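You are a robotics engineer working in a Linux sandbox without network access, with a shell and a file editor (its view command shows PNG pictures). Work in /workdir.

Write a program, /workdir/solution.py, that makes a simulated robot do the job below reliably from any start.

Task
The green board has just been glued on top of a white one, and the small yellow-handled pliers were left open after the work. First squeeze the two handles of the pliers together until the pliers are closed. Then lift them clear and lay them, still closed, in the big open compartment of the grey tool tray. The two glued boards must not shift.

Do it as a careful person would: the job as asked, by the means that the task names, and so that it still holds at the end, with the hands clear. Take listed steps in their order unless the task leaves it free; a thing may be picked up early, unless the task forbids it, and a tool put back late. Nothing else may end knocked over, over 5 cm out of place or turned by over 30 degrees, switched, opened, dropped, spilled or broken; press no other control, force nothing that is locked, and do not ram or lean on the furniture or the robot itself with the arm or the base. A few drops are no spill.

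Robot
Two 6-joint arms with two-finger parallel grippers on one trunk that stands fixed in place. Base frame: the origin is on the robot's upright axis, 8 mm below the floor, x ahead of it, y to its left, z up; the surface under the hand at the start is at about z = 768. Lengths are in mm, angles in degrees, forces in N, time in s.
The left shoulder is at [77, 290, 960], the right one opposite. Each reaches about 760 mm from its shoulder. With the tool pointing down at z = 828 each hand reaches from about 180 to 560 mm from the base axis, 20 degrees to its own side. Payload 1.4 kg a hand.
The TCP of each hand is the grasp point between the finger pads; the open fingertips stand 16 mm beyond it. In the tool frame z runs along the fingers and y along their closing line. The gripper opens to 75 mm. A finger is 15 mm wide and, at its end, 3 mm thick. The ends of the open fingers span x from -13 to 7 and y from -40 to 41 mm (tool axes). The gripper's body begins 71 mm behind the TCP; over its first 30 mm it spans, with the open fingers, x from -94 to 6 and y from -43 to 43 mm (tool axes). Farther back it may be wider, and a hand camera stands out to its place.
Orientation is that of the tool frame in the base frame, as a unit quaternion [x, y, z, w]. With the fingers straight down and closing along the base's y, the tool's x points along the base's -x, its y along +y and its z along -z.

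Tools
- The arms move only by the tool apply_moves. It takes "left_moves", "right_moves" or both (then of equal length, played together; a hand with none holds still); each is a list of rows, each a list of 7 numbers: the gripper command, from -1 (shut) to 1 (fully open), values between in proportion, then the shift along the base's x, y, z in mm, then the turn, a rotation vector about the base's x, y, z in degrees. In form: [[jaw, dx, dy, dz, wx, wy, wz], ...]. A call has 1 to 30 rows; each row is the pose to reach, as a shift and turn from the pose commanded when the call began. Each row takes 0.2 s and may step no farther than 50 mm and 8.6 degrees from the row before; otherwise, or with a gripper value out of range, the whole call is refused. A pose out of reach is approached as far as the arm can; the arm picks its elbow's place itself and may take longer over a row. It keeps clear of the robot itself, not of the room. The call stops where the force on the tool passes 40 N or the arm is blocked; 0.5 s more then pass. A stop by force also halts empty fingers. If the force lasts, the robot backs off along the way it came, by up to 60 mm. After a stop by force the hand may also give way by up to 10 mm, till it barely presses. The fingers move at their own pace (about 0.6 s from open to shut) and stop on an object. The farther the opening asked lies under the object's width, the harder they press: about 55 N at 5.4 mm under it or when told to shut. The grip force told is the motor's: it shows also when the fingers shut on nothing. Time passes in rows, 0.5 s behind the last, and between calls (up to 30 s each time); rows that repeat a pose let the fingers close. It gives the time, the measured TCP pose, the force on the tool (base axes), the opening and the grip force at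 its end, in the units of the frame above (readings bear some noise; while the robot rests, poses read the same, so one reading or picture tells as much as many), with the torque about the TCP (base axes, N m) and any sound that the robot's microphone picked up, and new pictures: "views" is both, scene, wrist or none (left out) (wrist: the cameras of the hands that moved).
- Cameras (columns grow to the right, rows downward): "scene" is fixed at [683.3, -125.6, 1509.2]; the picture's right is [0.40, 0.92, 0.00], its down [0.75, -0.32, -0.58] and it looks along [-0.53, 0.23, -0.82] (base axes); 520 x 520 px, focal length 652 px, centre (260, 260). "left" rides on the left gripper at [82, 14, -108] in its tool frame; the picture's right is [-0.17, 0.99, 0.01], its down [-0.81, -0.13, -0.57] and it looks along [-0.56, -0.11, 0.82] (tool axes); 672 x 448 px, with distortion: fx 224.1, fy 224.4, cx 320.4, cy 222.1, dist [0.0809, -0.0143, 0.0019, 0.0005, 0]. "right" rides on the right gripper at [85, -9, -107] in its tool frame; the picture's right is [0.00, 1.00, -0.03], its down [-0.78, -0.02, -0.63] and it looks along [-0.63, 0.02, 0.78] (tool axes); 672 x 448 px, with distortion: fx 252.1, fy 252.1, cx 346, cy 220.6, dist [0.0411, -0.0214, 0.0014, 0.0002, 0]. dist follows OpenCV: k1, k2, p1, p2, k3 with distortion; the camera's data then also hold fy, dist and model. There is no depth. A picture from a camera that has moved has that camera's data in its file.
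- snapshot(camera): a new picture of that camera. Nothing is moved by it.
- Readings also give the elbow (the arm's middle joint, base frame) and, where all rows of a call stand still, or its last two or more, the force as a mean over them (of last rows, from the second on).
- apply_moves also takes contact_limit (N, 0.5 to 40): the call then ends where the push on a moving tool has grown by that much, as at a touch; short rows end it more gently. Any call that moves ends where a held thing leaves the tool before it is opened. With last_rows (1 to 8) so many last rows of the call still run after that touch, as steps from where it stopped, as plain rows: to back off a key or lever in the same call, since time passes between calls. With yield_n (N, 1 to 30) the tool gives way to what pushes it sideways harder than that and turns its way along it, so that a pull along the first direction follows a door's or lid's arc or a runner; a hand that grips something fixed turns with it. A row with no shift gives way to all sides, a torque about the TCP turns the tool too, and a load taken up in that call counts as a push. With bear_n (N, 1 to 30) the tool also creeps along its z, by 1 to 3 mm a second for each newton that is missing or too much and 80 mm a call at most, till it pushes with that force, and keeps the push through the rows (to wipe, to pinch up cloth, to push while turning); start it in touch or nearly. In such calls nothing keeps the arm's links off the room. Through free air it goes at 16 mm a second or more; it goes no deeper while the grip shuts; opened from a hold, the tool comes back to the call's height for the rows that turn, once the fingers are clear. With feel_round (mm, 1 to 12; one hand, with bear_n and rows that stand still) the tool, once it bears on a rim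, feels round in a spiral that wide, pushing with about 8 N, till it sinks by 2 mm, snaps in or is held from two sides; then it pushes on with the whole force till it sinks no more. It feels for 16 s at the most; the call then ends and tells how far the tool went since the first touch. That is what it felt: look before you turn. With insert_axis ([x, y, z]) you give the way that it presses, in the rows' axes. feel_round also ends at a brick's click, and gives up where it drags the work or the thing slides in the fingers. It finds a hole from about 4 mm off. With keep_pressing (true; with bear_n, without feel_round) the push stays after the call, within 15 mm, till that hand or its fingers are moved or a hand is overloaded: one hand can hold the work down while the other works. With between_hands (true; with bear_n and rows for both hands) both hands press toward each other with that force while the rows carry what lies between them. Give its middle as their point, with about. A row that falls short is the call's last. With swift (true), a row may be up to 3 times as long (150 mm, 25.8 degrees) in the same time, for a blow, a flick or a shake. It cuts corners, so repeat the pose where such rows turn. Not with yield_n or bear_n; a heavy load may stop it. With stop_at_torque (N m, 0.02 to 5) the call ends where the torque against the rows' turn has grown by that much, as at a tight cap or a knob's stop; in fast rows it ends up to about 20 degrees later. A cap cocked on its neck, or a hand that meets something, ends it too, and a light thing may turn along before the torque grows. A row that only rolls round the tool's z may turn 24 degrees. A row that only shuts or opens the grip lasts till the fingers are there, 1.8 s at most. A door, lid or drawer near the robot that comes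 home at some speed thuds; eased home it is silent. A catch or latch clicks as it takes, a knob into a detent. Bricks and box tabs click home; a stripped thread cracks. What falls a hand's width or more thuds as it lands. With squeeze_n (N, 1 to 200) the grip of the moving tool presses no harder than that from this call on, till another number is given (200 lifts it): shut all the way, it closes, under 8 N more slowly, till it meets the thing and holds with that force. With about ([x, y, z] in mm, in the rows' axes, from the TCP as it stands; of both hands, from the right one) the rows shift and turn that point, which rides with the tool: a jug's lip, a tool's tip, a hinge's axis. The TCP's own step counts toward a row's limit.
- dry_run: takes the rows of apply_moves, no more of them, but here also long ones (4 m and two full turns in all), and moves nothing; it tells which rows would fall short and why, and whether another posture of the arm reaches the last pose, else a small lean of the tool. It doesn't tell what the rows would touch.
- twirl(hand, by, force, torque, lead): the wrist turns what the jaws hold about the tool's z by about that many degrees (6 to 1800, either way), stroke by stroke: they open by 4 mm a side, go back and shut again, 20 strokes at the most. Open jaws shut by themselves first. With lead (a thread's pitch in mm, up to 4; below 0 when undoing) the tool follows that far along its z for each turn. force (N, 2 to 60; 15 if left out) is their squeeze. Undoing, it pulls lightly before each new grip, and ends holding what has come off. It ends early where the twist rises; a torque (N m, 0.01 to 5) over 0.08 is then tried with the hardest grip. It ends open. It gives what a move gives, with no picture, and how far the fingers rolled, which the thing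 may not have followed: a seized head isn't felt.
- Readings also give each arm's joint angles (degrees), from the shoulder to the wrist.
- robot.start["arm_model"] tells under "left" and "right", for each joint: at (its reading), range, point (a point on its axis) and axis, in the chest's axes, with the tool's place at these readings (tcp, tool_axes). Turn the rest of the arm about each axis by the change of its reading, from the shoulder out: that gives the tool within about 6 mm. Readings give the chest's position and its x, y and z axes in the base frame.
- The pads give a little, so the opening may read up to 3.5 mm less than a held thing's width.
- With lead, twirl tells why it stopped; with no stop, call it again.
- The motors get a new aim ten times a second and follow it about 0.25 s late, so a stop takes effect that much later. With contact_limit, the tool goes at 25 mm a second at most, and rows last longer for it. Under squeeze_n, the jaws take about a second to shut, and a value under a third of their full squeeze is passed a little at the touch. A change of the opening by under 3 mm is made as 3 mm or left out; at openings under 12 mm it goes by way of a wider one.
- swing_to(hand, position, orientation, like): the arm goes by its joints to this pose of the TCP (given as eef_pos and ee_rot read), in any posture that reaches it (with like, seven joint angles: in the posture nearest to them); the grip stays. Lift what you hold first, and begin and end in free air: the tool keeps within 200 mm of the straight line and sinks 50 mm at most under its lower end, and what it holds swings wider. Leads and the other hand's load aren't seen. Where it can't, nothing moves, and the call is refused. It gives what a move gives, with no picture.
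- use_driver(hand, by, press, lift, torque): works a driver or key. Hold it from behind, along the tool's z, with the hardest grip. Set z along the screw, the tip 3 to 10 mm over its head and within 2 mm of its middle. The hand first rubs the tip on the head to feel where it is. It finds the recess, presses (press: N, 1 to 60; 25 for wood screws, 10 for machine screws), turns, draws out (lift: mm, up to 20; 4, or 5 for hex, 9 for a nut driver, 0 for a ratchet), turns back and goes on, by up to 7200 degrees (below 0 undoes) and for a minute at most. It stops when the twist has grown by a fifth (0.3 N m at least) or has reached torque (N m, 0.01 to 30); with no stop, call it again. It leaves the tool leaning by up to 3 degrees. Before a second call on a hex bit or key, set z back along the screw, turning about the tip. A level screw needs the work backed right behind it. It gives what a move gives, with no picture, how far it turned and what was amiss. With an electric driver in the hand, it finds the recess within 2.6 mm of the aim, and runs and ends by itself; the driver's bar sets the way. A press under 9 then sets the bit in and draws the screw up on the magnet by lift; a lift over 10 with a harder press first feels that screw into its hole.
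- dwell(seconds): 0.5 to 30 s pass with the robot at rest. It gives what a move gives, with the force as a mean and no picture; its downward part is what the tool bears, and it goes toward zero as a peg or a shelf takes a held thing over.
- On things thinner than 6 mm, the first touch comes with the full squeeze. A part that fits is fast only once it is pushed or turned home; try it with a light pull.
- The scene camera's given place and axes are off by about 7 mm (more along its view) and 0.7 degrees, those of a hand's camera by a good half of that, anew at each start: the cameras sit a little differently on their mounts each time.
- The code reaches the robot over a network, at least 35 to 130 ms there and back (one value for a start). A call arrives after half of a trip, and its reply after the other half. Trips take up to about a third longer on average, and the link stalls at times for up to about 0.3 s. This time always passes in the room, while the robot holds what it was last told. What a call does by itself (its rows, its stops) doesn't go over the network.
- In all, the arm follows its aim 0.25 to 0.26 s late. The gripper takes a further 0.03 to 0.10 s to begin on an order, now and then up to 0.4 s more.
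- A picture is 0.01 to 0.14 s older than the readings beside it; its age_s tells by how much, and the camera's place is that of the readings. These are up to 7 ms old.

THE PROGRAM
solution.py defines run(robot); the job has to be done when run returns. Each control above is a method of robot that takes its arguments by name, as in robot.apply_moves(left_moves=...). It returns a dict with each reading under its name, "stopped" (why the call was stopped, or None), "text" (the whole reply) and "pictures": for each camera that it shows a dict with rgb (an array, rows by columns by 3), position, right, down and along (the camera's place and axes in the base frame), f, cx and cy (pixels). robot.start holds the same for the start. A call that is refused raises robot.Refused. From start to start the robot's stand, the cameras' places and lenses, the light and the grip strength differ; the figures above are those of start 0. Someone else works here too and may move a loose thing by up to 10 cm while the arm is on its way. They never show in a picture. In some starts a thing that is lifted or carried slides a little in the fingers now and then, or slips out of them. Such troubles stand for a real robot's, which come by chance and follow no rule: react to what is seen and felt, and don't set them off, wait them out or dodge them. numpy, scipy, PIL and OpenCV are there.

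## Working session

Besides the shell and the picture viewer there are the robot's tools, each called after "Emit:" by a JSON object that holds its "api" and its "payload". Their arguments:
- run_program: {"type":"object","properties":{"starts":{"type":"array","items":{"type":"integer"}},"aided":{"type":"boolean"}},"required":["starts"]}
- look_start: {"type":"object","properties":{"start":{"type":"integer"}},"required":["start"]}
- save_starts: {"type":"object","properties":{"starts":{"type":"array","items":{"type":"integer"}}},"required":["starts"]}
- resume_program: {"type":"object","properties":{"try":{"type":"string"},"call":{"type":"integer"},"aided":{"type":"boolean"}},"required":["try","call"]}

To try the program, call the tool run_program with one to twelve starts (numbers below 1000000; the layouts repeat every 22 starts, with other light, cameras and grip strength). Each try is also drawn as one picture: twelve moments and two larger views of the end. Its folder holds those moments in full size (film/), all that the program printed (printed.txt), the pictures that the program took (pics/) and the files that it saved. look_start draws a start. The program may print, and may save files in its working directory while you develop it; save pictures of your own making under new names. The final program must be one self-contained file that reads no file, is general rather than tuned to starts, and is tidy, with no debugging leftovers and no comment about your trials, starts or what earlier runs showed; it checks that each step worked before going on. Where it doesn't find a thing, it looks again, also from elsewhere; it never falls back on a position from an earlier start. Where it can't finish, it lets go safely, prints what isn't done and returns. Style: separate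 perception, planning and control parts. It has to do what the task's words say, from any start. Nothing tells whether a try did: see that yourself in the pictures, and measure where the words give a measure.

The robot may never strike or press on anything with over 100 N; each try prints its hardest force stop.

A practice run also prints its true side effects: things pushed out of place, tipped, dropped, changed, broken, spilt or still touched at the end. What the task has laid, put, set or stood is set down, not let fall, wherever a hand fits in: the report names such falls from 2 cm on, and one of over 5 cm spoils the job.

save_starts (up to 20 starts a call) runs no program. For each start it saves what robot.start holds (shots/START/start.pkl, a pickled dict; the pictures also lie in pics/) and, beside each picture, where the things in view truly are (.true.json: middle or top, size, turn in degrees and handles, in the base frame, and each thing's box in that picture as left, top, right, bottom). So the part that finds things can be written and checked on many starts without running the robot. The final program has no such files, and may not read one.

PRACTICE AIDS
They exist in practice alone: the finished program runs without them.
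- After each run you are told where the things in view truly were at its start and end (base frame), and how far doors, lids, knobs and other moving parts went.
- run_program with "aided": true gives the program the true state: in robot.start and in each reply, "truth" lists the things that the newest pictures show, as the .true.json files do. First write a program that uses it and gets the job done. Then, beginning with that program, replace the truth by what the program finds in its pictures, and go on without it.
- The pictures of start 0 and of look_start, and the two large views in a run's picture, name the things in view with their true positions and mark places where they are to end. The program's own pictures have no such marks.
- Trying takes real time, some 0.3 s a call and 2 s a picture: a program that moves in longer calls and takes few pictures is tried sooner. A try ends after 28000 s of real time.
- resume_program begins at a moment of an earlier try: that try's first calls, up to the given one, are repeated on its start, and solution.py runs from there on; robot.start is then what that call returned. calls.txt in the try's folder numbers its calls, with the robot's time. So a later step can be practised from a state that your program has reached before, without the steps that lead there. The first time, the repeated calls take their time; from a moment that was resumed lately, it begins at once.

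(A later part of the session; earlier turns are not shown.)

Emit:
{"api": "run_program", "payload": {"starts": [0], "aided": true}}

```text
start 0: the program ran to its end; ended at 76 s after 51 calls; force stops 0; side effects: none; picture: runs/008_start0/film.png
truly, at the start (base frame, mm): small pliers middle [409.0, -96.0, 796.0], turned -180.0 degrees; pliers handle middle [403.0, -86.0, 797.0], turned to -0.0 degrees (shut -16.0, open 3.0); grey tool tray top [343.0, 133.0, 771.0], turned -176.0 degrees; green printed cover middle [409.0, -96.0, 786.0], turned -180.0 degrees; white printed plaque middle [409.0, -96.0, 774.0], turned -180.0 degrees; grey tool tray middle [366.0, 103.0, 781.0], turned -176.0 degrees; blue screwdriver middle [392.0, 132.0, 779.0], turned -180.0 degrees; crochet hook middle [468.0, 219.0, 771.0], turned -180.0 degrees; white yarn skein middle [541.0, 71.0, 807.0], turned -11.0 degrees; white yarn length middle [548.0, 243.0, 775.0]; tweezer leg middle [622.0, 113.0, 772.0], turned to -0.0 degrees (shut 0.0, open 6.0); hex driver middle [630.0, 216.0, 774.0], turned -180.0 degrees
truly, at the end (base frame, mm): small pliers middle [409.0, -96.0, 796.0], turned -180.0 degrees; pliers handle middle [403.0, -86.0, 797.0], turned to -0.0 degrees (shut -16.0, open 3.0); grey tool tray top [343.0, 133.0, 771.0], turned -176.0 degrees; green printed cover middle [409.0, -96.0, 786.0], turned -180.0 degrees; white printed plaque middle [409.0, -96.0, 774.0], turned -180.0 degrees; grey tool tray middle [366.0, 103.0, 781.0], turned -176.0 degrees; blue screwdriver middle [392.0, 132.0, 779.0], turned -180.0 degrees; white yarn skein middle [541.0, 71.0, 807.0], turned -11.0 degrees; yarn end middle [583.0, 12.0, 774.0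]; tweezer leg middle [622.0, 113.0, 772.0], turned to -0.0 degrees (shut 0.0, open 6.0); crochet hook middle [468.0, 219.0, 771.0], turned -180.0 degrees; white printed bracket middle [670.0, -256.0, 789.0], turned -180.0 degrees; white yarn length middle [548.0, 243.0, 775.0]; hex driver middle [630.0, 216.0, 774.0], turned -180.0 degrees
truly, parts that move: pliers handle turns from -16 (shut) to 3 (open) degrees: -0 at the start, -0 to -0 on the way, -0 at the end; tweezer leg turns from 0 (shut) to 6 (open) degrees: -0 at the start, -0 to -0 on the way, -0 at the end
Trying again: the hand's camera doesn't show the pliers and the fingers.
Trying again: the hand's camera doesn't show the pliers and the fingers.
Trying again: the hand's camera doesn't show the pliers and the fingers.
Trying again: the hand's camera doesn't show the pliers and the fingers.
Trying again: the hand's camera doesn't show the pliers and the fingers.
Trying again: the hand's camera doesn't show the pliers and the fingers.
Trying again: the hand's camera doesn't show the pliers and the fingers.
Trying again: the hand's camera doesn't show the pliers and the fingers.
Not done: the pliers don't lie closed in the tray, because too many attempts went wrong.
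```

```bash
cd /workdir && cat $(ls -d runs/* | tail -1)/out.txt | cut -c1-220 | head -70
```

```text
[2 3s] survey [415.4 -88.4 794.7] tray [374.4 109.2 789.6] 3.4 0.984
[4 5s] fit_pliers 1 [405.1 -99.5 799.7] yaw 63.3 slope 0.0 size 0.923 spread 13.0
[6 9s] find_fingers none
[6 9s] look ['board', 'tray'] err [ 8.6 -0.5  0.7 -1.   0.5 -1.9] tips above table 99.0 tilt 0.7 lag 3.6 tcp [454.9 -98.  886. ]
[8 13s] find_fingers none
[8 13s] look ['board', 'tray'] err [ 8.3 -0.8  0.  -1.3  0.1 -1.7] tips above table 89.5 tilt 1.0 lag -4.5 tcp [382.4 -66.8 876.5]
[8 13s] find_pliers RAISED the hand's camera doesn't show the pliers and the fingers
[10 16s] fit_pliers 1 [405.1 -99.5 799.7] yaw 63.4 slope 0.0 size 0.923 spread 13.1
[12 18s] find_fingers none
[12 18s] look ['board', 'tray'] err [ 7.5  1.   0.8 -1.   0.3 -1.6] tips above table 99.7 tilt 0.7 lag 4.4 tcp [444.3 -94.6 886.9]
[14 21s] find_fingers none
[14 21s] look ['board', 'tray'] err [ 8.4 -1.2  0.  -1.3  0.2 -1.8] tips above table 89.0 tilt 1.0 lag -5.1 tcp [383.4 -68.6 875.9]
[14 21s] find_pliers RAISED the hand's camera doesn't show the pliers and the fingers
[16 24s] fit_pliers 1 [405.1 -99.5 799.7] yaw 63.4 slope 0.0 size 0.923 spread 13.1
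[18 26s] find_fingers none
[18 26s] look ['board', 'tray'] err [ 7.1  1.1  0.8 -1.1  0.2 -1.7] tips above table 98.9 tilt 0.7 lag 3.6 tcp [443.8 -93.3 886. ]
[20 30s] find_fingers none
[20 30s] look ['board', 'tray'] err [ 8.5 -1.2  0.  -1.3  0.3 -1.8] tips above table 89.7 tilt 0.9 lag -4.3 tcp [384.5 -69.9 876.7]
[20 30s] find_pliers RAISED the hand's camera doesn't show the pliers and the fingers
[22 33s] fit_pliers 1 [405.1 -99.5 799.7] yaw 63.4 slope 0.0 size 0.922 spread 13.1
[24 35s] find_fingers none
[24 35s] look ['board', 'tray'] err [ 7.6  1.3  0.5 -1.2  0.5 -1.6] tips above table 99.9 tilt 0.5 lag 4.7 tcp [444.  -93.2 886.8]
[26 39s] find_fingers none
[26 39s] look ['board', 'tray'] err [ 8.1 -0.7  0.1 -1.2  0.2 -1.8] tips above table 89.4 tilt 0.6 lag -5.0 tcp [382.9 -68.1 876.4]
[26 39s] find_pliers RAISED the hand's camera doesn't show the pliers and the fingers
[28 41s] fit_pliers 1 [405.2 -99.6 799.7] yaw 63.5 slope 0.0 size 0.923 spread 13.1
[30 44s] find_fingers none
[30 44s] look ['board', 'tray'] err [ 7.4  1.1  0.5 -1.   0.4 -1.6] tips above table 97.6 tilt 0.7 lag 2.5 tcp [444.2 -94.9 884.6]
[32 47s] find_fingers none
[32 47s] look ['board', 'tray'] err [ 8.3 -0.9 -0.1 -1.2  0.3 -1.8] tips above table 89.2 tilt 1.0 lag -4.8 tcp [383.6 -68.1 876.4]
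[32 47s] find_pliers RAISED the hand's camera doesn't show the pliers and the fingers
[34 50s] fit_pliers 1 [405.1 -99.5 799.7] yaw 63.4 slope 0.0 size 0.922 spread 13.1
[36 52s] find_fingers none
[36 52s] look ['board', 'tray'] err [ 6.9  1.4  0.9 -1.   0.2 -1.7] tips above table 97.9 tilt 0.7 lag 2.3 tcp [442.7 -93.9 885. ]
[38 56s] find_fingers none
[38 56s] look ['board', 'tray'] err [ 8.5 -1.   0.  -1.2  0.3 -1.8] tips above table 89.9 tilt 0.9 lag -3.9 tcp [384.2 -68.7 877. ]
[38 56s] find_pliers RAISED the hand's camera doesn't show the pliers and the fingers
[40 58s] fit_pliers 1 [405.1 -99.5 799.7] yaw 63.4 slope 0.0 size 0.922 spread 13.1
[42 60s] find_fingers none
[42 60s] look ['board', 'tray'] err [ 7.2  1.2  0.7 -1.   0.3 -1.6] tips above table 97.6 tilt 0.6 lag 2.4 tcp [444.4 -93.9 884.7]
[44 64s] find_fingers none
[44 64s] look ['board', 'tray'] err [ 8.2 -1.1  0.1 -1.2  0.2 -1.8] tips above table 89.5 tilt 0.8 lag -4.6 tcp [382.6 -68.9 876.6]
[44 64s] find_pliers RAISED the hand's camera doesn't show the pliers and the fingers
[46 67s] fit_pliers 1 [405.1 -99.5 799.7] yaw 63.4 slope 0.0 size 0.923 spread 13.1
[48 69s] find_fingers none
[48 69s] look ['board', 'tray'] err [ 7.1  1.3  0.7 -1.   0.3 -1.6] tips above table 97.6 tilt 0.6 lag 2.2 tcp [444.6 -93.5 884.5]
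[50 73s] find_fingers none
[50 73s] look ['board', 'tray'] err [ 8.3 -0.9  0.  -1.2  0.3 -1.8] tips above table 88.1 tilt 1.0 lag -5.8 tcp [383.6 -69.1 875.3]
[50 73s] find_pliers RAISED the hand's camera doesn't show the pliers and the fingers
```

```bash
cd /workdir/dev && ls && cat build.sh && cat p3_debug.py && cat lib0.py && cat p1_perception.py
```

```text
a1.py
a2.py
a3.py
a4.py
a5.py
build.sh
lib0.py
main.py
p1_perception.py
p2_control.py
p3_debug.py
t1.py
t2.py
t3.py
t4.py
#!/bin/bash
cd /workdir/dev; cat p1_perception.py p2_control.py > main.py; cat main.py "$@" > ../solution.py; python3 -c "import sys; sys.path.insert(0,'..'); sys.dont_write_bytecode=True; import solution"


# ---- development wrapper (not part of the final file)
import pickle as _pk, traceback as _tb
np.set_printoptions(precision=1, suppress=True, linewidth=200)
_OUT=[]; _LOG=[]; _T=[0.0]
def _p(*a): _OUT.append(f'[{len(_LOG)-1} {_T[0]:.0f}s] '+' '.join(str(x) for x in a))
def _fp(p): return None if p is None else f'{p.pose[:3,3]} yaw {yaw_of(p.pose):.1f} slope {p.slope:.1f} size {p.size:.3f} spread {p.spread:.1f}'
class _Rec:
    def __init__(s,r): s._r=r; s.start=r.start; s.Refused=r.Refused; _LOG.append(('start',{},r.start))
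    def __getattr__(s,n):
        def f(**k):
            r=getattr(s._r,n)(**k); _LOG.append((n,k,r)); _T[0]=r.get('time_s',_T[0])
            extra=[l for l in r['text'].split('\n') if not l.startswith(('left_','right_','chest','time_s','taken')) and 'joints allow' not in l]
            if extra or r['stopped']: _p('REPLY',r['stopped'],extra)
            return r
        return f
def _wrap(o,n,after):
    f=o[n] if isinstance(o,dict) else getattr(o,n)
    def g(*a,**k):
        try: r=f(*a,**k)
        except (Setback,Failure) as e:
            _p(n,'RAISED',e); raise
        m=after(r,*a)
        if m is not None: _p(n,m)
        return r
    if isinstance(o,dict): o[n]=g
    else: setattr(o,n,g)
_G=globals(); _I=np.eye(4)
_wrap(_G,'fit_pliers',lambda r,s,*a:f'{len(s)} {_fp(r)}')
_wrap(_G,'find_fingers',lambda r,v,t,o:'none' if r is None else step_between(_I,inverse(t)@r))
_wrap(_G,'plan_grip',lambda r,*a:str(r and (r.distance,r.turn,round(float(r.opening),1),r.lean.as_rotvec(degrees=True))))
_wrap(_G,'plan_laying',lambda r,*a:'none' if r is None else f'{r[:3,3]} heading {(yaw_of(r))%360-180:.0f} tilt {tilt_of(r):.1f}')
_wrap(Job,'look',lambda r,j,*a:f'{r[1]} err {step_between(j.arm.reading,j.arm.pose)} tips above table {transform(j.arm.pose,finger_hull(j.arm.opening))[:,2].min()-j.bench.table_z:.1f} tilt {tilt_of(j.arm.pose):.1f} lag {j.arm.lag:.1f} tcp {j.arm.pose[:3,3]}')
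_wrap(Job,'survey',lambda r,j:f'{j.bench.board[:3,3]} tray {j.bench.tray.pose[:3,3]} {yaw_of(j.bench.tray.pose):.1f} {j.bench.tray.size:.3f}')
_wrap(Job,'check_held',lambda r,j,*a:f'opening {j.arm.opening} force {j.arm.reply["right_grasp_force"]} held {_fp(j.held)}')
_wrap(Arm,'lower',lambda r,a,d:f'{d:.1f} {r} lag {a.lag:.1f} f {a.reply["right_wrist_force"]}')
for _n in ('straddle','squeeze','carry','lay','let_go','find_pliers'): _wrap(Job,_n,lambda *a:'ok')
_run=run
def run(robot):
    try: _run(_Rec(robot))
    except Exception: _p(_tb.format_exc()); print(_tb.format_exc())
    open('out.txt','w').write('\n'.join(_OUT)+'\n'); _pk.dump(_LOG,open('log.pkl','wb'))
import numpy as np, cv2, pickle, json
from scipy.spatial.transform import Rotation as Rot
from scipy.optimize import least_squares
from scipy.ndimage import map_coordinates
def pose(R,t):
    T=np.eye(4);T[:3,:3]=R;T[:3,3]=t;return T
def inv(T): return np.linalg.inv(T)
def apply(T,p): return np.asarray(p)@T[:3,:3].T+T[:3,3]
def flat(p,yaw): return pose(Rot.from_euler('z',yaw,degrees=True).as_matrix(),p)
def twist(x): return pose(Rot.from_rotvec(x[3:6],degrees=True).as_matrix(),x[:3])
class View:
    def __init__(s,p):
        s.rgb=p['rgb']; R=Rot.from_matrix(np.c_[p['right'],p['down'],p['along']]).as_matrix()
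        s.T=pose(R,p['position'])
        s.K=np.array([[p['f'],0,p['cx']-.5],[0,p.get('fy',p['f']),p['cy']-.5],[0,0,1]]); s.dist=np.array(p.get('dist',np.zeros(5)),float)
    def pix(s,pc): return cv2.projectPoints(np.asarray(pc,float).reshape(-1,1,3),np.zeros(3),np.zeros(3),s.K,s.dist)[0].reshape(-1,2)
    def project(s,p): return s.pix(apply(inv(s.T),p))
    def rays(s,uv):
        n=cv2.undistortPointsIter(np.asarray(uv,float).reshape(-1,1,2),s.K,s.dist,None,None,(3,30,1e-6)).reshape(-1,2)
        return np.c_[n,np.ones(len(n))]
def tool(r,h='right'): return pose(Rot.from_quat(r[h+'_ee_rot']).as_matrix(),r[h+'_eef_pos'])
def truth(l): return {t['name']+('_top' if 'top' in t else ''):t for t in l}
def shot(s):
    d=pickle.load(open(f'/workdir/shots/{s}/start.pkl','rb'));l=[]
    for c in ['scene','left','right']: l+=json.load(open(f'/workdir/shots/{s}/pics/000_{c}.true.json'))['things']
    return d,truth(l)
def fit_board(v,B):
    """B board(top centre)->camera"""
    rgb=v.rgb.astype(np.float32); blue=rgb[:,:,2]
    green=(rgb[:,:,1]-blue)/(rgb[:,:,1]+5)
    for rng in (24,12,5,3,3):
        c=inv(B)[:3,3]; P=[];D=[]
        for ax,sg in ((0,1),(0,-1),(1,1),(1,-1)):
            half=(60,50); z=-12 if c[ax]*sg>half[ax] else 0
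            for u in np.linspace(-1,1,30)*(half[1-ax]-6):
                p=np.zeros(3);p[ax]=sg*half[ax];p[1-ax]=u;p[2]=z;P.append(p)
                d=np.zeros(3);d[1-ax]=1;D.append(d)
        P=np.array(P);D=np.array(D)
        uv=v.pix(apply(B,P)); t=v.pix(apply(B,P+D))-uv; n=np.c_[t[:,1],-t[:,0]];n/=np.linalg.norm(n,axis=1)[:,None]
        n*=np.sign(((uv-v.pix(B[:3,3]))*n).sum(1))[:,None]
        s=np.arange(-rng-3,rng+3.01,.25); q=uv[:,None]+s[None,:,None]*n[:,None]
        b=map_coordinates(cv2.GaussianBlur(blue,(0,0),.7),[q[...,1],q[...,0]],order=3,mode='nearest'); g=map_coordinates(green,[q[...,1],q[...,0]],order=1,mode='nearest')
        gr=np.gradient(b,axis=1)[:,12:-12]; ok=(g[:,:-24]-g[:,24:]>0.1)
        sc=gr*ok; k=sc.argmax(1); good=sc.max(1)>2
        m=uv+n*s[12+k][:,None]
        f=lambda x:((v.pix(apply(B@twist(x),P[good]))-m[good])*n[good]).sum(1)
        r=least_squares(f,np.zeros(6),loss='cauchy',f_scale=max(.4,rng/8)); B=B@twist(r.x)
    return B,good.sum(),np.median(np.abs(r.fun))
def topdown(v,M,hx,hy,res,z=0):
    """M: frame->camera. image: columns = +x, rows = +y"""
    xs=np.arange(-hx,hx+1e-6,res);ys=np.arange(-hy,hy+1e-6,res);X,Y=np.meshgrid(xs,ys)
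    uv=v.pix(apply(M,np.c_[X.ravel(),Y.ravel(),np.full(X.size,z)])).astype(np.float32).reshape(*X.shape,2)
    return cv2.remap(v.rgb,uv[...,0],uv[...,1],cv2.INTER_CUBIC)
def grid(im,hx,hy,res,step=20):
    im=np.ascontiguousarray(im[:,:,::-1])
    for x in range(-int(hx//step)*step,int(hx)+1,step):
        u=int(round((x+hx)/res)); cv2.putText(im,str(x),(u-8,12),0,.4,(0,0,255),1)
        for y in range(-int(hy//step)*step,int(hy)+1,step):
            w=int(round((y+hy)/res)); cv2.circle(im,(u,w),1,(0,0,255),-1); cv2.putText(im,str(y),(0,w+4),0,.4,(0,0,255),1)
    return im
"""Squeeze the small pliers shut and lay them in the big compartment of the tool tray.

The arm's readings are too rough for handles that are 7 mm thick, so the right hand
finds its own place with its camera: the fingertips tell how the camera is mounted,
the board's outline or the tray's bit holes tell where the camera is.

Lengths are in mm and angles in degrees. A pose is a 4 x 4 matrix.
"""
from dataclasses import dataclass, replace
from itertools import product

import cv2
import numpy as np
from scipy.ndimage import map_coordinates
from scipy.optimize import least_squares
from scipy.spatial.transform import Rotation

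# ======================================================================= shapes

ROUGH_TABLE_Z = 765.0           # only seeds the search; the cameras measure the height

# A finger, in the tool frame.
TIP_Z = 16.0
TIP_FRONT, TIP_BACK = 5.0, -6.7
TIP_THICKNESS = 2.7
TIP_INSET = 0.25                # of the visible inner face behind the pad
FINGER_FLARE = 0.18             # growth of the thickness per mm of height
FINGER_RAKE = 0.8               # retreat of the back edge per mm of height

# The glued boards. Frame: middle of the green top face.
BOARD_HALF = np.array([60.0, 50.0])
BOARD_THICKNESS = 12.0
BOARD_BEVEL = 1.5
STACK_HEIGHT = 2 * BOARD_THICKNESS

# The pliers at size 1. Frame: the pivot, x toward the handles.
HANDLE_FROM, HANDLE_TO = 16.0, 61.0
HANDLE_MIDDLE = (HANDLE_FROM + HANDLE_TO) / 2
HANDLE_RADIUS = 3.65
NOSE_LENGTH = 35.5
PIVOT_HEIGHT = 5.0
OPEN_SPREAD, SHUT_SPREAD = 12.0, 4.0        # angle of each handle to the middle line

# The tray at size 1. Frame: its middle, at the height of the plate with the bit holes.
PLATE_HEIGHT = 19.2
RIM_Z, FLOOR_Z = 5.8, -16.4
RIM_HALF = np.array([87.5, 98.2])
HOLE_PITCH = np.array([7.83, 6.13])
HOLES = np.array([[-71.2 + (i - j % 2 / 2) * HOLE_PITCH[0], -76.9 + j * HOLE_PITCH[1], 0.0]
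                  for j in range(7) for i in range(15)])
PLATE_MIDDLE = np.array([-21.0, -64.0])
PLATE_HALF = np.array([64.0, 31.0])
BAY_MIDDLE = np.array([-20.5, 31.0])        # the big compartment
BAY_HALF = np.array([63.5, 63.5])

UP = np.array([0.0, 0.0, 1.0])


# ===================================================================== geometry

def make_pose(position, rotation=Rotation.identity()):
    pose = np.eye(4)
    pose[:3, :3], pose[:3, 3] = rotation.as_matrix(), position
    return pose


def level_pose(position, yaw):
    return make_pose(position, Rotation.from_euler("z", yaw, degrees=True))


def step_pose(step):
    """The pose for a shift and a rotation vector."""
    return make_pose(step[:3], Rotation.from_rotvec(step[3:6], degrees=True))


def step_between(start, goal):
    """The shift and the rotation vector, in base axes, that lead from start to goal."""
    turn = Rotation.from_matrix(goal[:3, :3] @ start[:3, :3].T)
    return np.r_[goal[:3, 3] - start[:3, 3], turn.as_rotvec(degrees=True)]


def stepped(pose, step):
    """The pose shifted and turned about its own origin, in base axes."""
    turn = Rotation.from_rotvec(step[3:6], degrees=True)
    return make_pose(pose[:3, 3] + step[:3], turn * Rotation.from_matrix(pose[:3, :3]))


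def raised(pose, height):
    return make_pose(UP * height) @ pose


def inverse(pose):
    return np.linalg.inv(pose)


def transform(pose, points):
    return np.asarray(points, float) @ pose[:3, :3].T + pose[:3, 3]


def yaw_of(pose):
    return np.degrees(np.arctan2(pose[1, 0], pose[0, 0]))


def tilt_of(pose):
    return np.degrees(np.arccos(min(1.0, abs(pose[2, 2]))))


def unit(vectors):
    return vectors / np.linalg.norm(vectors, axis=-1, keepdims=True)


def box_distance(points, middle, half):
    """Distance in x and y of points from a rectangle, below 0 inside it."""
    over = np.abs(np.asarray(points)[..., :2] - middle) - half
    return np.linalg.norm(np.maximum(over, 0), axis=-1) + np.minimum(over.max(axis=-1), 0)


def softened(residuals, width):
    """Residuals whose squares grow only logarithmically beyond the width."""
    return np.sign(residuals) * width * np.sqrt(np.log1p((residuals / width) ** 2))


# =================================================================== perception

@dataclass
class Tray:
    pose: np.ndarray
    size: float

    def to_base(self, points):
        return transform(self.pose, np.asarray(points) * self.size)

    def from_base(self, points):
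        return transform(inverse(self.pose), points) / self.size


@dataclass
class Pliers:
    pose: np.ndarray
    size: float
    spread: float

    @property
    def slope(self):
        """How steeply the middle line rises toward the handles."""
        return np.degrees(np.arcsin(self.pose[2, 0]))

    def width_at(self, distance):
        """The width over both handles, by the distance from the pivot at size 1."""
        return 2 * self.size * (distance * np.tan(np.radians(self.spread)) + HANDLE_RADIUS)

    def along(self, distances):
        """Points on the middle line, by their distances from the pivot at size 1."""
        return transform(self.pose, np.multiply.outer(distances, [self.size, 0, 0]))


class View:
    """A picture, balanced so that the table is white, with its camera's lens and pose."""

    def __init__(self, picture):
        rgb = np.asarray(picture["rgb"], np.float32)
        brightness = rgb.mean(axis=2)
        self.rgb = rgb / np.median(rgb[brightness >= np.percentile(brightness, 70)], axis=0)
        self.grey = self.rgb.mean(axis=2)
        axes = np.column_stack([picture["right"], picture["down"], picture["along"]])
        self.pose = make_pose(picture["position"], Rotation.from_matrix(axes))
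        self.focal = np.array([picture["f"], picture.get("fy", picture["f"])])
        self.centre = np.array([picture["cx"], picture["cy"]]) - 0.5
        self.dist = np.asarray(picture.get("dist", np.zeros(5)), float)

    def _distorted(self, flat):
        k1, k2, p1, p2, k3 = self.dist
        x, y = flat[..., 0], flat[..., 1]
        r2 = np.minimum(x * x + y * y, 3.0)         # the polynomial folds back farther out
        gain = 1 + r2 * (k1 + r2 * (k2 + r2 * k3))
        return np.stack([x * gain + 2 * p1 * x * y + p2 * (r2 + 2 * x * x),
                         y * gain + 2 * p2 * x * y + p1 * (r2 + 2 * y * y)], axis=-1)

    def pixels(self, points):
        seen = transform(inverse(self.pose), points)
        flat = seen[..., :2] / np.maximum(seen[..., 2:], 1.0)
        return self._distorted(flat) * self.focal + self.centre

    def rays(self, pixels):
        flat = wanted = (np.asarray(pixels, float) - self.centre) / self.focal
        for _ in range(10):
            flat = flat + wanted - self._distorted(flat)
        return unit(np.insert(flat, 2, 1.0, axis=-1)) @ self.pose[:3, :3].T

    def on_level(self, pixels, z):
        """Where the pixels' rays meet the height z."""
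        rays, eye = self.rays(pixels), self.pose[:3, 3]
        return eye + rays * (z - eye[2]) / np.minimum(rays[..., 2:], -0.02)

    def holds(self, pixels, margin=2):
        limit = np.array(self.grey.shape[::-1]) - 1 - margin
        return np.all((pixels >= margin) & (pixels <= limit), axis=-1)

    def yellow(self):
        red, green, blue = cv2.split(self.rgb)
        return np.minimum(red, green) - blue - np.maximum(green - red, 0)

    def green(self):
        red, green, blue = cv2.split(cv2.GaussianBlur(self.rgb, (0, 0), 1.0))
        return (green - blue - 2 * np.maximum(red - green, 0)) / (green + 0.1)

    def blue(self):
        red, _, blue = cv2.split(cv2.GaussianBlur(self.rgb, (0, 0), 1.0))
        return (blue - red) / (blue + 0.1)


def sample(image, pixels, order=1):
    return map_coordinates(image, [pixels[..., 1], pixels[..., 0]], order=order, mode="nearest")


def blobs(mask, least):
    """The pixels of each connected patch of the mask, the biggest first."""
    _, labels, stats, _ = cv2.connectedComponentsWithStats(mask.astype(np.uint8))
    areas = stats[1:, cv2.CC_STAT_AREA]
    return [np.argwhere(labels == k + 1)[:, ::-1] for k in np.argsort(-areas) if areas[k] >= least]


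def in_work_area(points):
    return box_distance(points, [400, -50], [280, 450]) < 0


def fit_outline(view, image, guess, outline, doubt, reaches, colour=None):
    """Fit a dark thing's outline to the picture; give its pose and the edge points that agree.

    outline(pose) gives points of the outline with the directions along it and outward.
< truncated lines 352-384 >
...ool frame."""
    inner = opening / 2 + TIP_INSET
    outer = inner + TIP_THICKNESS
    finger = (
        [([TIP_FRONT, outer + FINGER_FLARE * h, TIP_Z - h], [0, FINGER_FLARE, -1], [0, 1, 0])
         for h in np.linspace(4, 24, 14)]
        + [([TIP_FRONT, inner + TIP_THICKNESS * part, TIP_Z], [0, 1, 0], [1, 0, 0])
           for part in np.linspace(0.4, 0.65, 4)]
        + [([x, inner, TIP_Z], [1, 0, 0], [0, -1, 0])
           for x in np.linspace(TIP_FRONT - 3, TIP_BACK + 3, 6)]
        + [([TIP_BACK - FINGER_RAKE * h, inner, TIP_Z - h], [FINGER_RAKE, 0, 1], [0, -1, 0])
           for h in np.linspace(4, 20, 14)])
    both = np.concatenate([np.array(finger), np.array(finger) * [1, -1, 1]])
    return both[:, 0], both[:, 1], both[:, 2]


def find_fingers(view, tool, opening):
    """The tool's pose by the fingers in the picture, or None if they don't show well."""
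    points, along, outward = finger_outline(opening)
    shade = cv2.GaussianBlur(np.log(view.grey + 0.05), (0, 0), 1.0)
    shifts = np.array(list(product(np.arange(-10, 10.1), np.arange(-10, 10.1, 2),
                                   np.arange(-15, 15.1, 3)))) @ view.pose[:3, :3].T
    outside, inside = (sample(shade, view.pixels(transform(tool, points + side * outward)
                                                 + shifts[:, None])) for side in (1.3, -1.3))
    guess = make_pose(shifts[np.minimum(outside - inside, 0.7).mean(axis=1).argmax()]) @ tool
    pose, agree = fit_outline(view, view.grey, guess, lambda _: (points, along, outward),
                              np.array([10, 10, 10, 0.4, 0.4, 0.4]), (3, 2, 1.5, 1.5))
    return pose if agree.mean() > 0.9 else None


def fit_board(view, guess, tilt_doubt):
    """The green board's pose by its outline, or None if the outline isn't near the guess."""
    def outline(pose):
        eye = transform(inverse(pose), view.pose[:3, 3])
        rows = []
        for axis, side in product((0, 1), (-1, 1)):
            outward, along = side * np.eye(3)[axis], np.eye(3)[1 - axis]
            flank_shows = side * eye[axis] > BOARD_HALF[axis]
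            depth = BOARD_THICKNESS - BOARD_BEVEL if flank_shows else BOARD_BEVEL
            core = outward * (BOARD_HALF[axis] - BOARD_BEVEL) - UP * depth
            grazed = unit(np.cross(core - eye, along))
            middle = core + grazed * np.sign(grazed @ outward) * BOARD_BEVEL
            rows += [(middle + along * part * (BOARD_HALF[1 - axis] - 5), along, outward)
                     for part in np.linspace(-1, 1, 40)]
        return np.array(rows).transpose(1, 0, 2)

    doubt = np.array([30, 30, 30, tilt_doubt, tilt_doubt, 15])
    pose, agree = fit_outline(view, view.rgb[..., 2], guess, outline, doubt,
                              (16, 8, 4, 2, 1.5), view.green())
    sides = agree.reshape(4, -1).mean(axis=1)
    return pose if sides.mean() > 0.45 and np.sort(sides)[1] > 0.25 else None


def find_board(view, table_z, tilt_doubt):
    """The green board's pose, wherever it is in the picture, or None."""
    top = table_z + STACK_HEIGHT
    for patch in blobs((view.green() > 0.15) | (view.yellow() > 0.3), 800):
        spots = view.on_level(patch, top - 3)
        middle, sides, yaw = cv2.minAreaRect(spots[:, :2].astype(np.float32))
        misfit = np.sort(sides)[::-1] / (2 * BOARD_HALF) - 1
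        if in_work_area(middle) and np.abs(misfit).max() < 0.3:
            for turn in (0, 90) if sides[0] > sides[1] else (90, 0):
                pose = fit_board(view, level_pose([*middle, top], yaw + turn), tilt_doubt)
                if pose is not None and tilt_of(pose) < 12:
                    return pose
    return None


def hole_map(view, pose, half, cell):
    """A map of a plane, round the pose's origin, that is high at small dark spots."""
    x, y = np.meshgrid(*(np.arange(-h, h + cell / 2, cell) for h in half))
    points = transform(pose, np.stack([x, y, np.zeros_like(x)], axis=-1))
    pixels = view.pixels(points)
    plane = sample(view.grey, pixels)
    around = cv2.morphologyEx(plane, cv2.MORPH_CLOSE, np.ones((int(7 / cell) | 1,) * 2))
    dark = (around - plane) / (around + 0.15) * view.holds(pixels)
    return cv2.GaussianBlur(dark.astype(np.float32), (0, 0), 0.9 / cell), points


def match_holes(view, middle):
    """The level pose and the size with which the bit holes fit best near a point."""
    cell, half = 1.25, 55
    dark, points = hole_map(view, make_pose(middle), (100, 100), cell)
    dark -= cv2.GaussianBlur(dark, (0, 0), 3 / cell)
    pattern = HOLES - HOLES.mean(axis=0)
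    best = (-np.inf,)
    for yaw, size in product(np.arange(0, 180, 2.0), np.arange(0.88, 1.13, 0.03)):
        spots = transform(level_pose([0, 0, 0], yaw), pattern * size)[:, :2] / cell
        stencil = np.zeros((2 * half + 1,) * 2, np.float32)
        stencil[tuple(np.rint(spots + half).astype(int).T[::-1])] = 1
        _, score, _, (column, row) = cv2.minMaxLoc(cv2.matchTemplate(dark, stencil, cv2.TM_CCORR))
        if score > best[0]:
            best = (score, level_pose(points[row + half, column + half], yaw), size)
    _, pose, size = best
    return Tray(pose @ make_pose(-HOLES.mean(axis=0) * size), size)


def spot_holes(view, tray):
    """The pixels of the dark spots next to where the holes should be, and which are real."""
    offsets = np.array(list(product(np.arange(-3, 3.1, 0.5), repeat=2)))
    border = np.abs(offsets).max(axis=1) > 2.7
    pixels = view.pixels(tray.to_base(HOLES[:, None] + np.insert(offsets, 2, 0, axis=1)))
    shade = sample(view.grey, pixels)
    around, deepest = np.median(shade[:, border], axis=1), shade.min(axis=1)
    weights = np.maximum((0.6 * around + 0.4 * deepest)[:, None] - shade, 1e-9)
    weights /= weights.sum(axis=1, keepdims=True)
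    real = ((around - deepest > 0.15 * (around + 0.15)) & (weights[:, border].sum(axis=1) < 0.12)
            & view.holds(pixels).all(axis=1))
    return np.einsum("ij,ijk->ik", weights, pixels), real


def fit_holes(view, tray, doubt, size_doubt):
    """Refine a tray by its bit holes; give it with the number of holes that agree."""
    def varied(step):
        return Tray(tray.pose @ step_pose(step), tray.size * (1 + step[6] / 100))

    step = np.zeros(7)
    for width in (2.0, 1.0, 0.5):
        spots, real = spot_holes(view, varied(step))

        def misses(trial):
            return (view.pixels(varied(trial).to_base(HOLES)) - spots)[real]

        step = least_squares(lambda trial: np.r_[softened(misses(trial).ravel(), width) / width,
                                                 trial / np.r_[doubt, size_doubt]], step).x
    return varied(step), np.sum(np.linalg.norm(misses(step), axis=1) < 0.7)


def rim_contrast(view, tray):
    """How much darker than their surroundings the places are where the rim should be."""
    contrasts = []
    for axis, side in product((0, 1), (-1, 1)):
        outward, along = side * np.eye(3)[axis], np.eye(3)[1 - axis]
        rim = (outward * RIM_HALF[axis] + UP * RIM_Z
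               + np.outer(np.linspace(-0.85, 0.85, 30) * RIM_HALF[1 - axis], along))
        pixels = view.pixels(tray.to_base(rim[:, None] + np.outer([-6, -1, 0, 1, 6], outward)))
        shade = np.log(sample(view.grey, pixels) + 0.1)
        contrast = np.minimum(shade[:, 0] + 0.15, shade[:, -1]) - shade[:, 1:-1].mean(axis=1)
        contrasts.append(np.clip(contrast, -0.05, 0.2) * view.holds(pixels).all(axis=1))
    return np.mean(contrasts) / 0.2


def find_tray(view, table_z, size=None):
    """The tray, by its bit holes and its rim, or None.

    Without a size it is taken to stand level on the table, which tells its size.
    With one, its distance and its tilt against the camera are measured.
    """
    plate_z = table_z + PLATE_HEIGHT * (size or 1)
    dark, points = hole_map(view, make_pose([380, 0, plate_z]), (240, 330), 1.5)
    for window in ((1, 9), (9, 1)):                 # lines are no holes
        dark = dark - cv2.morphologyEx(dark, cv2.MORPH_OPEN, np.ones(window))
    density = cv2.GaussianBlur(dark, (0, 0), 9)
    free = np.array([20, 20, 20, 5, 5, 10])
    for _ in range(3):
        row, column = np.unravel_index(density.argmax(), density.shape)
        cv2.circle(density, (int(column), int(row)), 40, 0, -1)
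        tray, agreeing = fit_holes(view, match_holes(view, points[row, column]), free, 0.01)
        if agreeing < 30:
            continue

        # The holes repeat, so the pattern's ends and the rim have to tell which is which.
        middle = HOLES.mean(axis=0) + [HOLE_PITCH[0] * 3 / 14, 0, 0]
        shifts = [np.r_[HOLE_PITCH * [i + j % 2 / 2, j], 0]
                  for i, j in product(range(-8, 9), range(-3, 4))]
        choices = [replace(tray, pose=tray.pose @ level_pose((middle + shift) * tray.size, turn)
                           @ make_pose(-middle * tray.size))
                   for shift, turn in product(shifts, (0, 180))]
        tray = max(choices, key=lambda c: 5 * spot_holes(view, c)[1].mean() + rim_contrast(view, c))

        eye = view.pose[:3, 3]
        ratio = size / tray.size if size else (
            (plate_z - eye[2]) / (tray.to_base(HOLES.mean(axis=0))[2] - eye[2]))
        tray = Tray(make_pose((tray.pose[:3, 3] - eye) * (ratio - 1)) @ tray.pose,
                    tray.size * ratio)
        tray, agreeing = fit_holes(view, tray, free, 0.01)
        if agreeing >= 35 and rim_contrast(view, tray) > 0.1 and tilt_of(tray.pose) < 12:
            return tray
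    return None


def find_screwdriver(view, tray):
    """Points, in the tray's frame, along the line of a blue tool in the big compartment."""
    height = tray.to_base([0, 0, FLOOR_Z + 7])[2]
    for patch in blobs(view.blue() > 0.35, 60):
        spots = tray.from_base(view.on_level(patch, height))[:, :2]
        middle = spots.mean(axis=0)
        if box_distance(middle, BAY_MIDDLE, BAY_HALF) < 0:
            direction = np.linalg.svd(spots - middle, full_matrices=False)[2][0]
            return middle + np.outer(np.arange(-90, 91, 3), direction)
    return None


def handle_cover(pliers, eye, rays, blur):
    """How far each ray is covered by a handle, from 0 to 1."""
    cover = 0
    start = transform(inverse(pliers.pose), eye) / pliers.size
    rays = rays @ pliers.pose[:3, :3]
    for angle in np.radians([-pliers.spread, pliers.spread]):
        axis = np.array([np.cos(angle), np.sin(angle), 0])
        slant = rays @ axis
        square = np.maximum(1 - slant ** 2, 1e-3)
        aside = np.abs(np.cross(rays, axis) @ start) / np.sqrt(square)
        along = (start @ axis - slant * (rays @ start)) / square
        cap = np.abs(slant) * np.sqrt(np.maximum(HANDLE_RADIUS ** 2 - aside ** 2, 0) / square)
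        depth = np.minimum(HANDLE_RADIUS - aside,
                           np.minimum(along - HANDLE_FROM, HANDLE_TO - along) + cap)
        cover = cover + 0.5 + 0.5 * np.tanh(depth / blur)
    return np.minimum(cover, 1)


@dataclass
class HandleSight:
    """What one picture shows of the handles: how yellow each ray round them is."""
    eye: np.ndarray
    rays: np.ndarray
    cover: np.ndarray
    blur: float

    def middle_at(self, z):
        ray = self.cover @ self.rays
        return self.eye + ray * (z - self.eye[2]) / ray[2]


def sight_handles(view, z):
    """The yellow handles, lying at about the height z, or None."""
    yellow = view.yellow()
    joined = cv2.dilate((yellow > 0.25).astype(np.uint8), np.ones((5, 5)))
    best, strongest = None, 0.0
    for patch in blobs(joined, 80):
        values = yellow[patch[:, 1], patch[:, 0]]
        full = np.sort(values)[-30]
        core = patch[values > 0.65 * full]
        spots = view.on_level(core, z)
        middle = np.median(spots, axis=0)
        radii = np.linalg.norm(spots - middle, axis=1)
        if in_work_area(middle) and 10 < np.percentile(radii, 85) < 35 and full > strongest:
            best, strongest = (core[radii < 40], middle), full
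    if best is None:
        return None
    core, middle = best
    mask = np.zeros(yellow.shape, np.uint8)
    mask[core[:, 1], core[:, 0]] = 1
    near, wide = (cv2.dilate(mask, np.ones((k, k))) > 0 for k in (7, 15))
    ground = np.median(yellow[wide & ~near])
    peak = np.maximum(cv2.dilate(cv2.blur(yellow, (3, 3)), np.ones((9, 9))), 0.65 * strongest)
    cover = np.clip(((yellow - ground) / (peak - ground) - 0.2) / 0.55, 0, 1)
    eye = view.pose[:3, 3]
    return HandleSight(eye, view.rays(np.argwhere(wide)[:, ::-1]), cover[wide],
                       np.linalg.norm(middle - eye) / view.focal[0])


def between_fingers(sight, tool, opening):
    """The sight without the rays that the fingers block."""
    eye, rays = transform(inverse(tool), sight.eye), sight.rays @ tool[:3, :3]
    at_front = eye + rays * (TIP_FRONT + 1 - eye[0]) / np.minimum(rays[:, :1], -1e-3)
    at_tips = eye + rays * (TIP_Z - eye[2]) / rays[:, 2:]
    aside = np.maximum(np.abs(at_front[:, 1]), np.abs(at_tips[:, 1]))
    clear = (at_front[:, 2] > TIP_Z) | (aside < opening / 2 - 0.5)
    return replace(sight, rays=sight.rays[clear], cover=sight.cover[clear])


def fit_pliers(sights, like, free=()):
    """The pliers that fit the sights best, or None if nothing fits.

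    Place, heading and spread are always measured. Of "size", "height" and "slope", those
    named in free are measured too, and the others are taken over from the pliers like.
    """
    kept = np.array([100 * like.size, like.along(HANDLE_MIDDLE)[2], like.slope])
    loose = np.isin(["size", "height", "slope"], free)

    def varied(values):
        x, y, yaw, spread = values[:4]
        percent, z, slope = np.where(loose, values[4:], kept)
        turn = Rotation.from_euler("ZY", [yaw, -slope], degrees=True)
        pose = make_pose([x, y, z], turn) @ make_pose([-HANDLE_MIDDLE * percent / 100, 0, 0])
        return Pliers(pose, percent / 100, abs(spread))

    def misses(values):
        pliers = varied(values)
        return np.concatenate([handle_cover(pliers, s.eye, s.rays, s.blur) - s.cover
                               for s in sights] + [(values[4:] - kept) / 50])

    yellow = sum(np.sum(s.cover ** 2) for s in sights)
    if min(np.sum(s.cover) for s in sights) < 30:
        return None
    x, y, _ = sights[0].middle_at(kept[1])
    starts = sorted((np.r_[x, y, yaw, spread, kept] for yaw in range(0, 360, 15)
                     for spread in (SHUT_SPREAD, OPEN_SPREAD)),
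                    key=lambda values: np.sum(misses(values) ** 2))
    best = min((least_squares(misses, start, ftol=1e-4, max_nfev=30) for start in starts[:4]),
               key=lambda fit: fit.cost)
    pliers = varied(best.x)
    return pliers if 2 * best.cost < 0.2 * yellow and 0.75 < pliers.size < 1.3 else None


def crossing_height(first, second):
    """The height at which two sights of the handles come closest to each other."""
    gap = first.middle_at(0) - second.middle_at(0)
    change = first.middle_at(1) - second.middle_at(1) - gap
    return -(gap @ change) / (change @ change)
```

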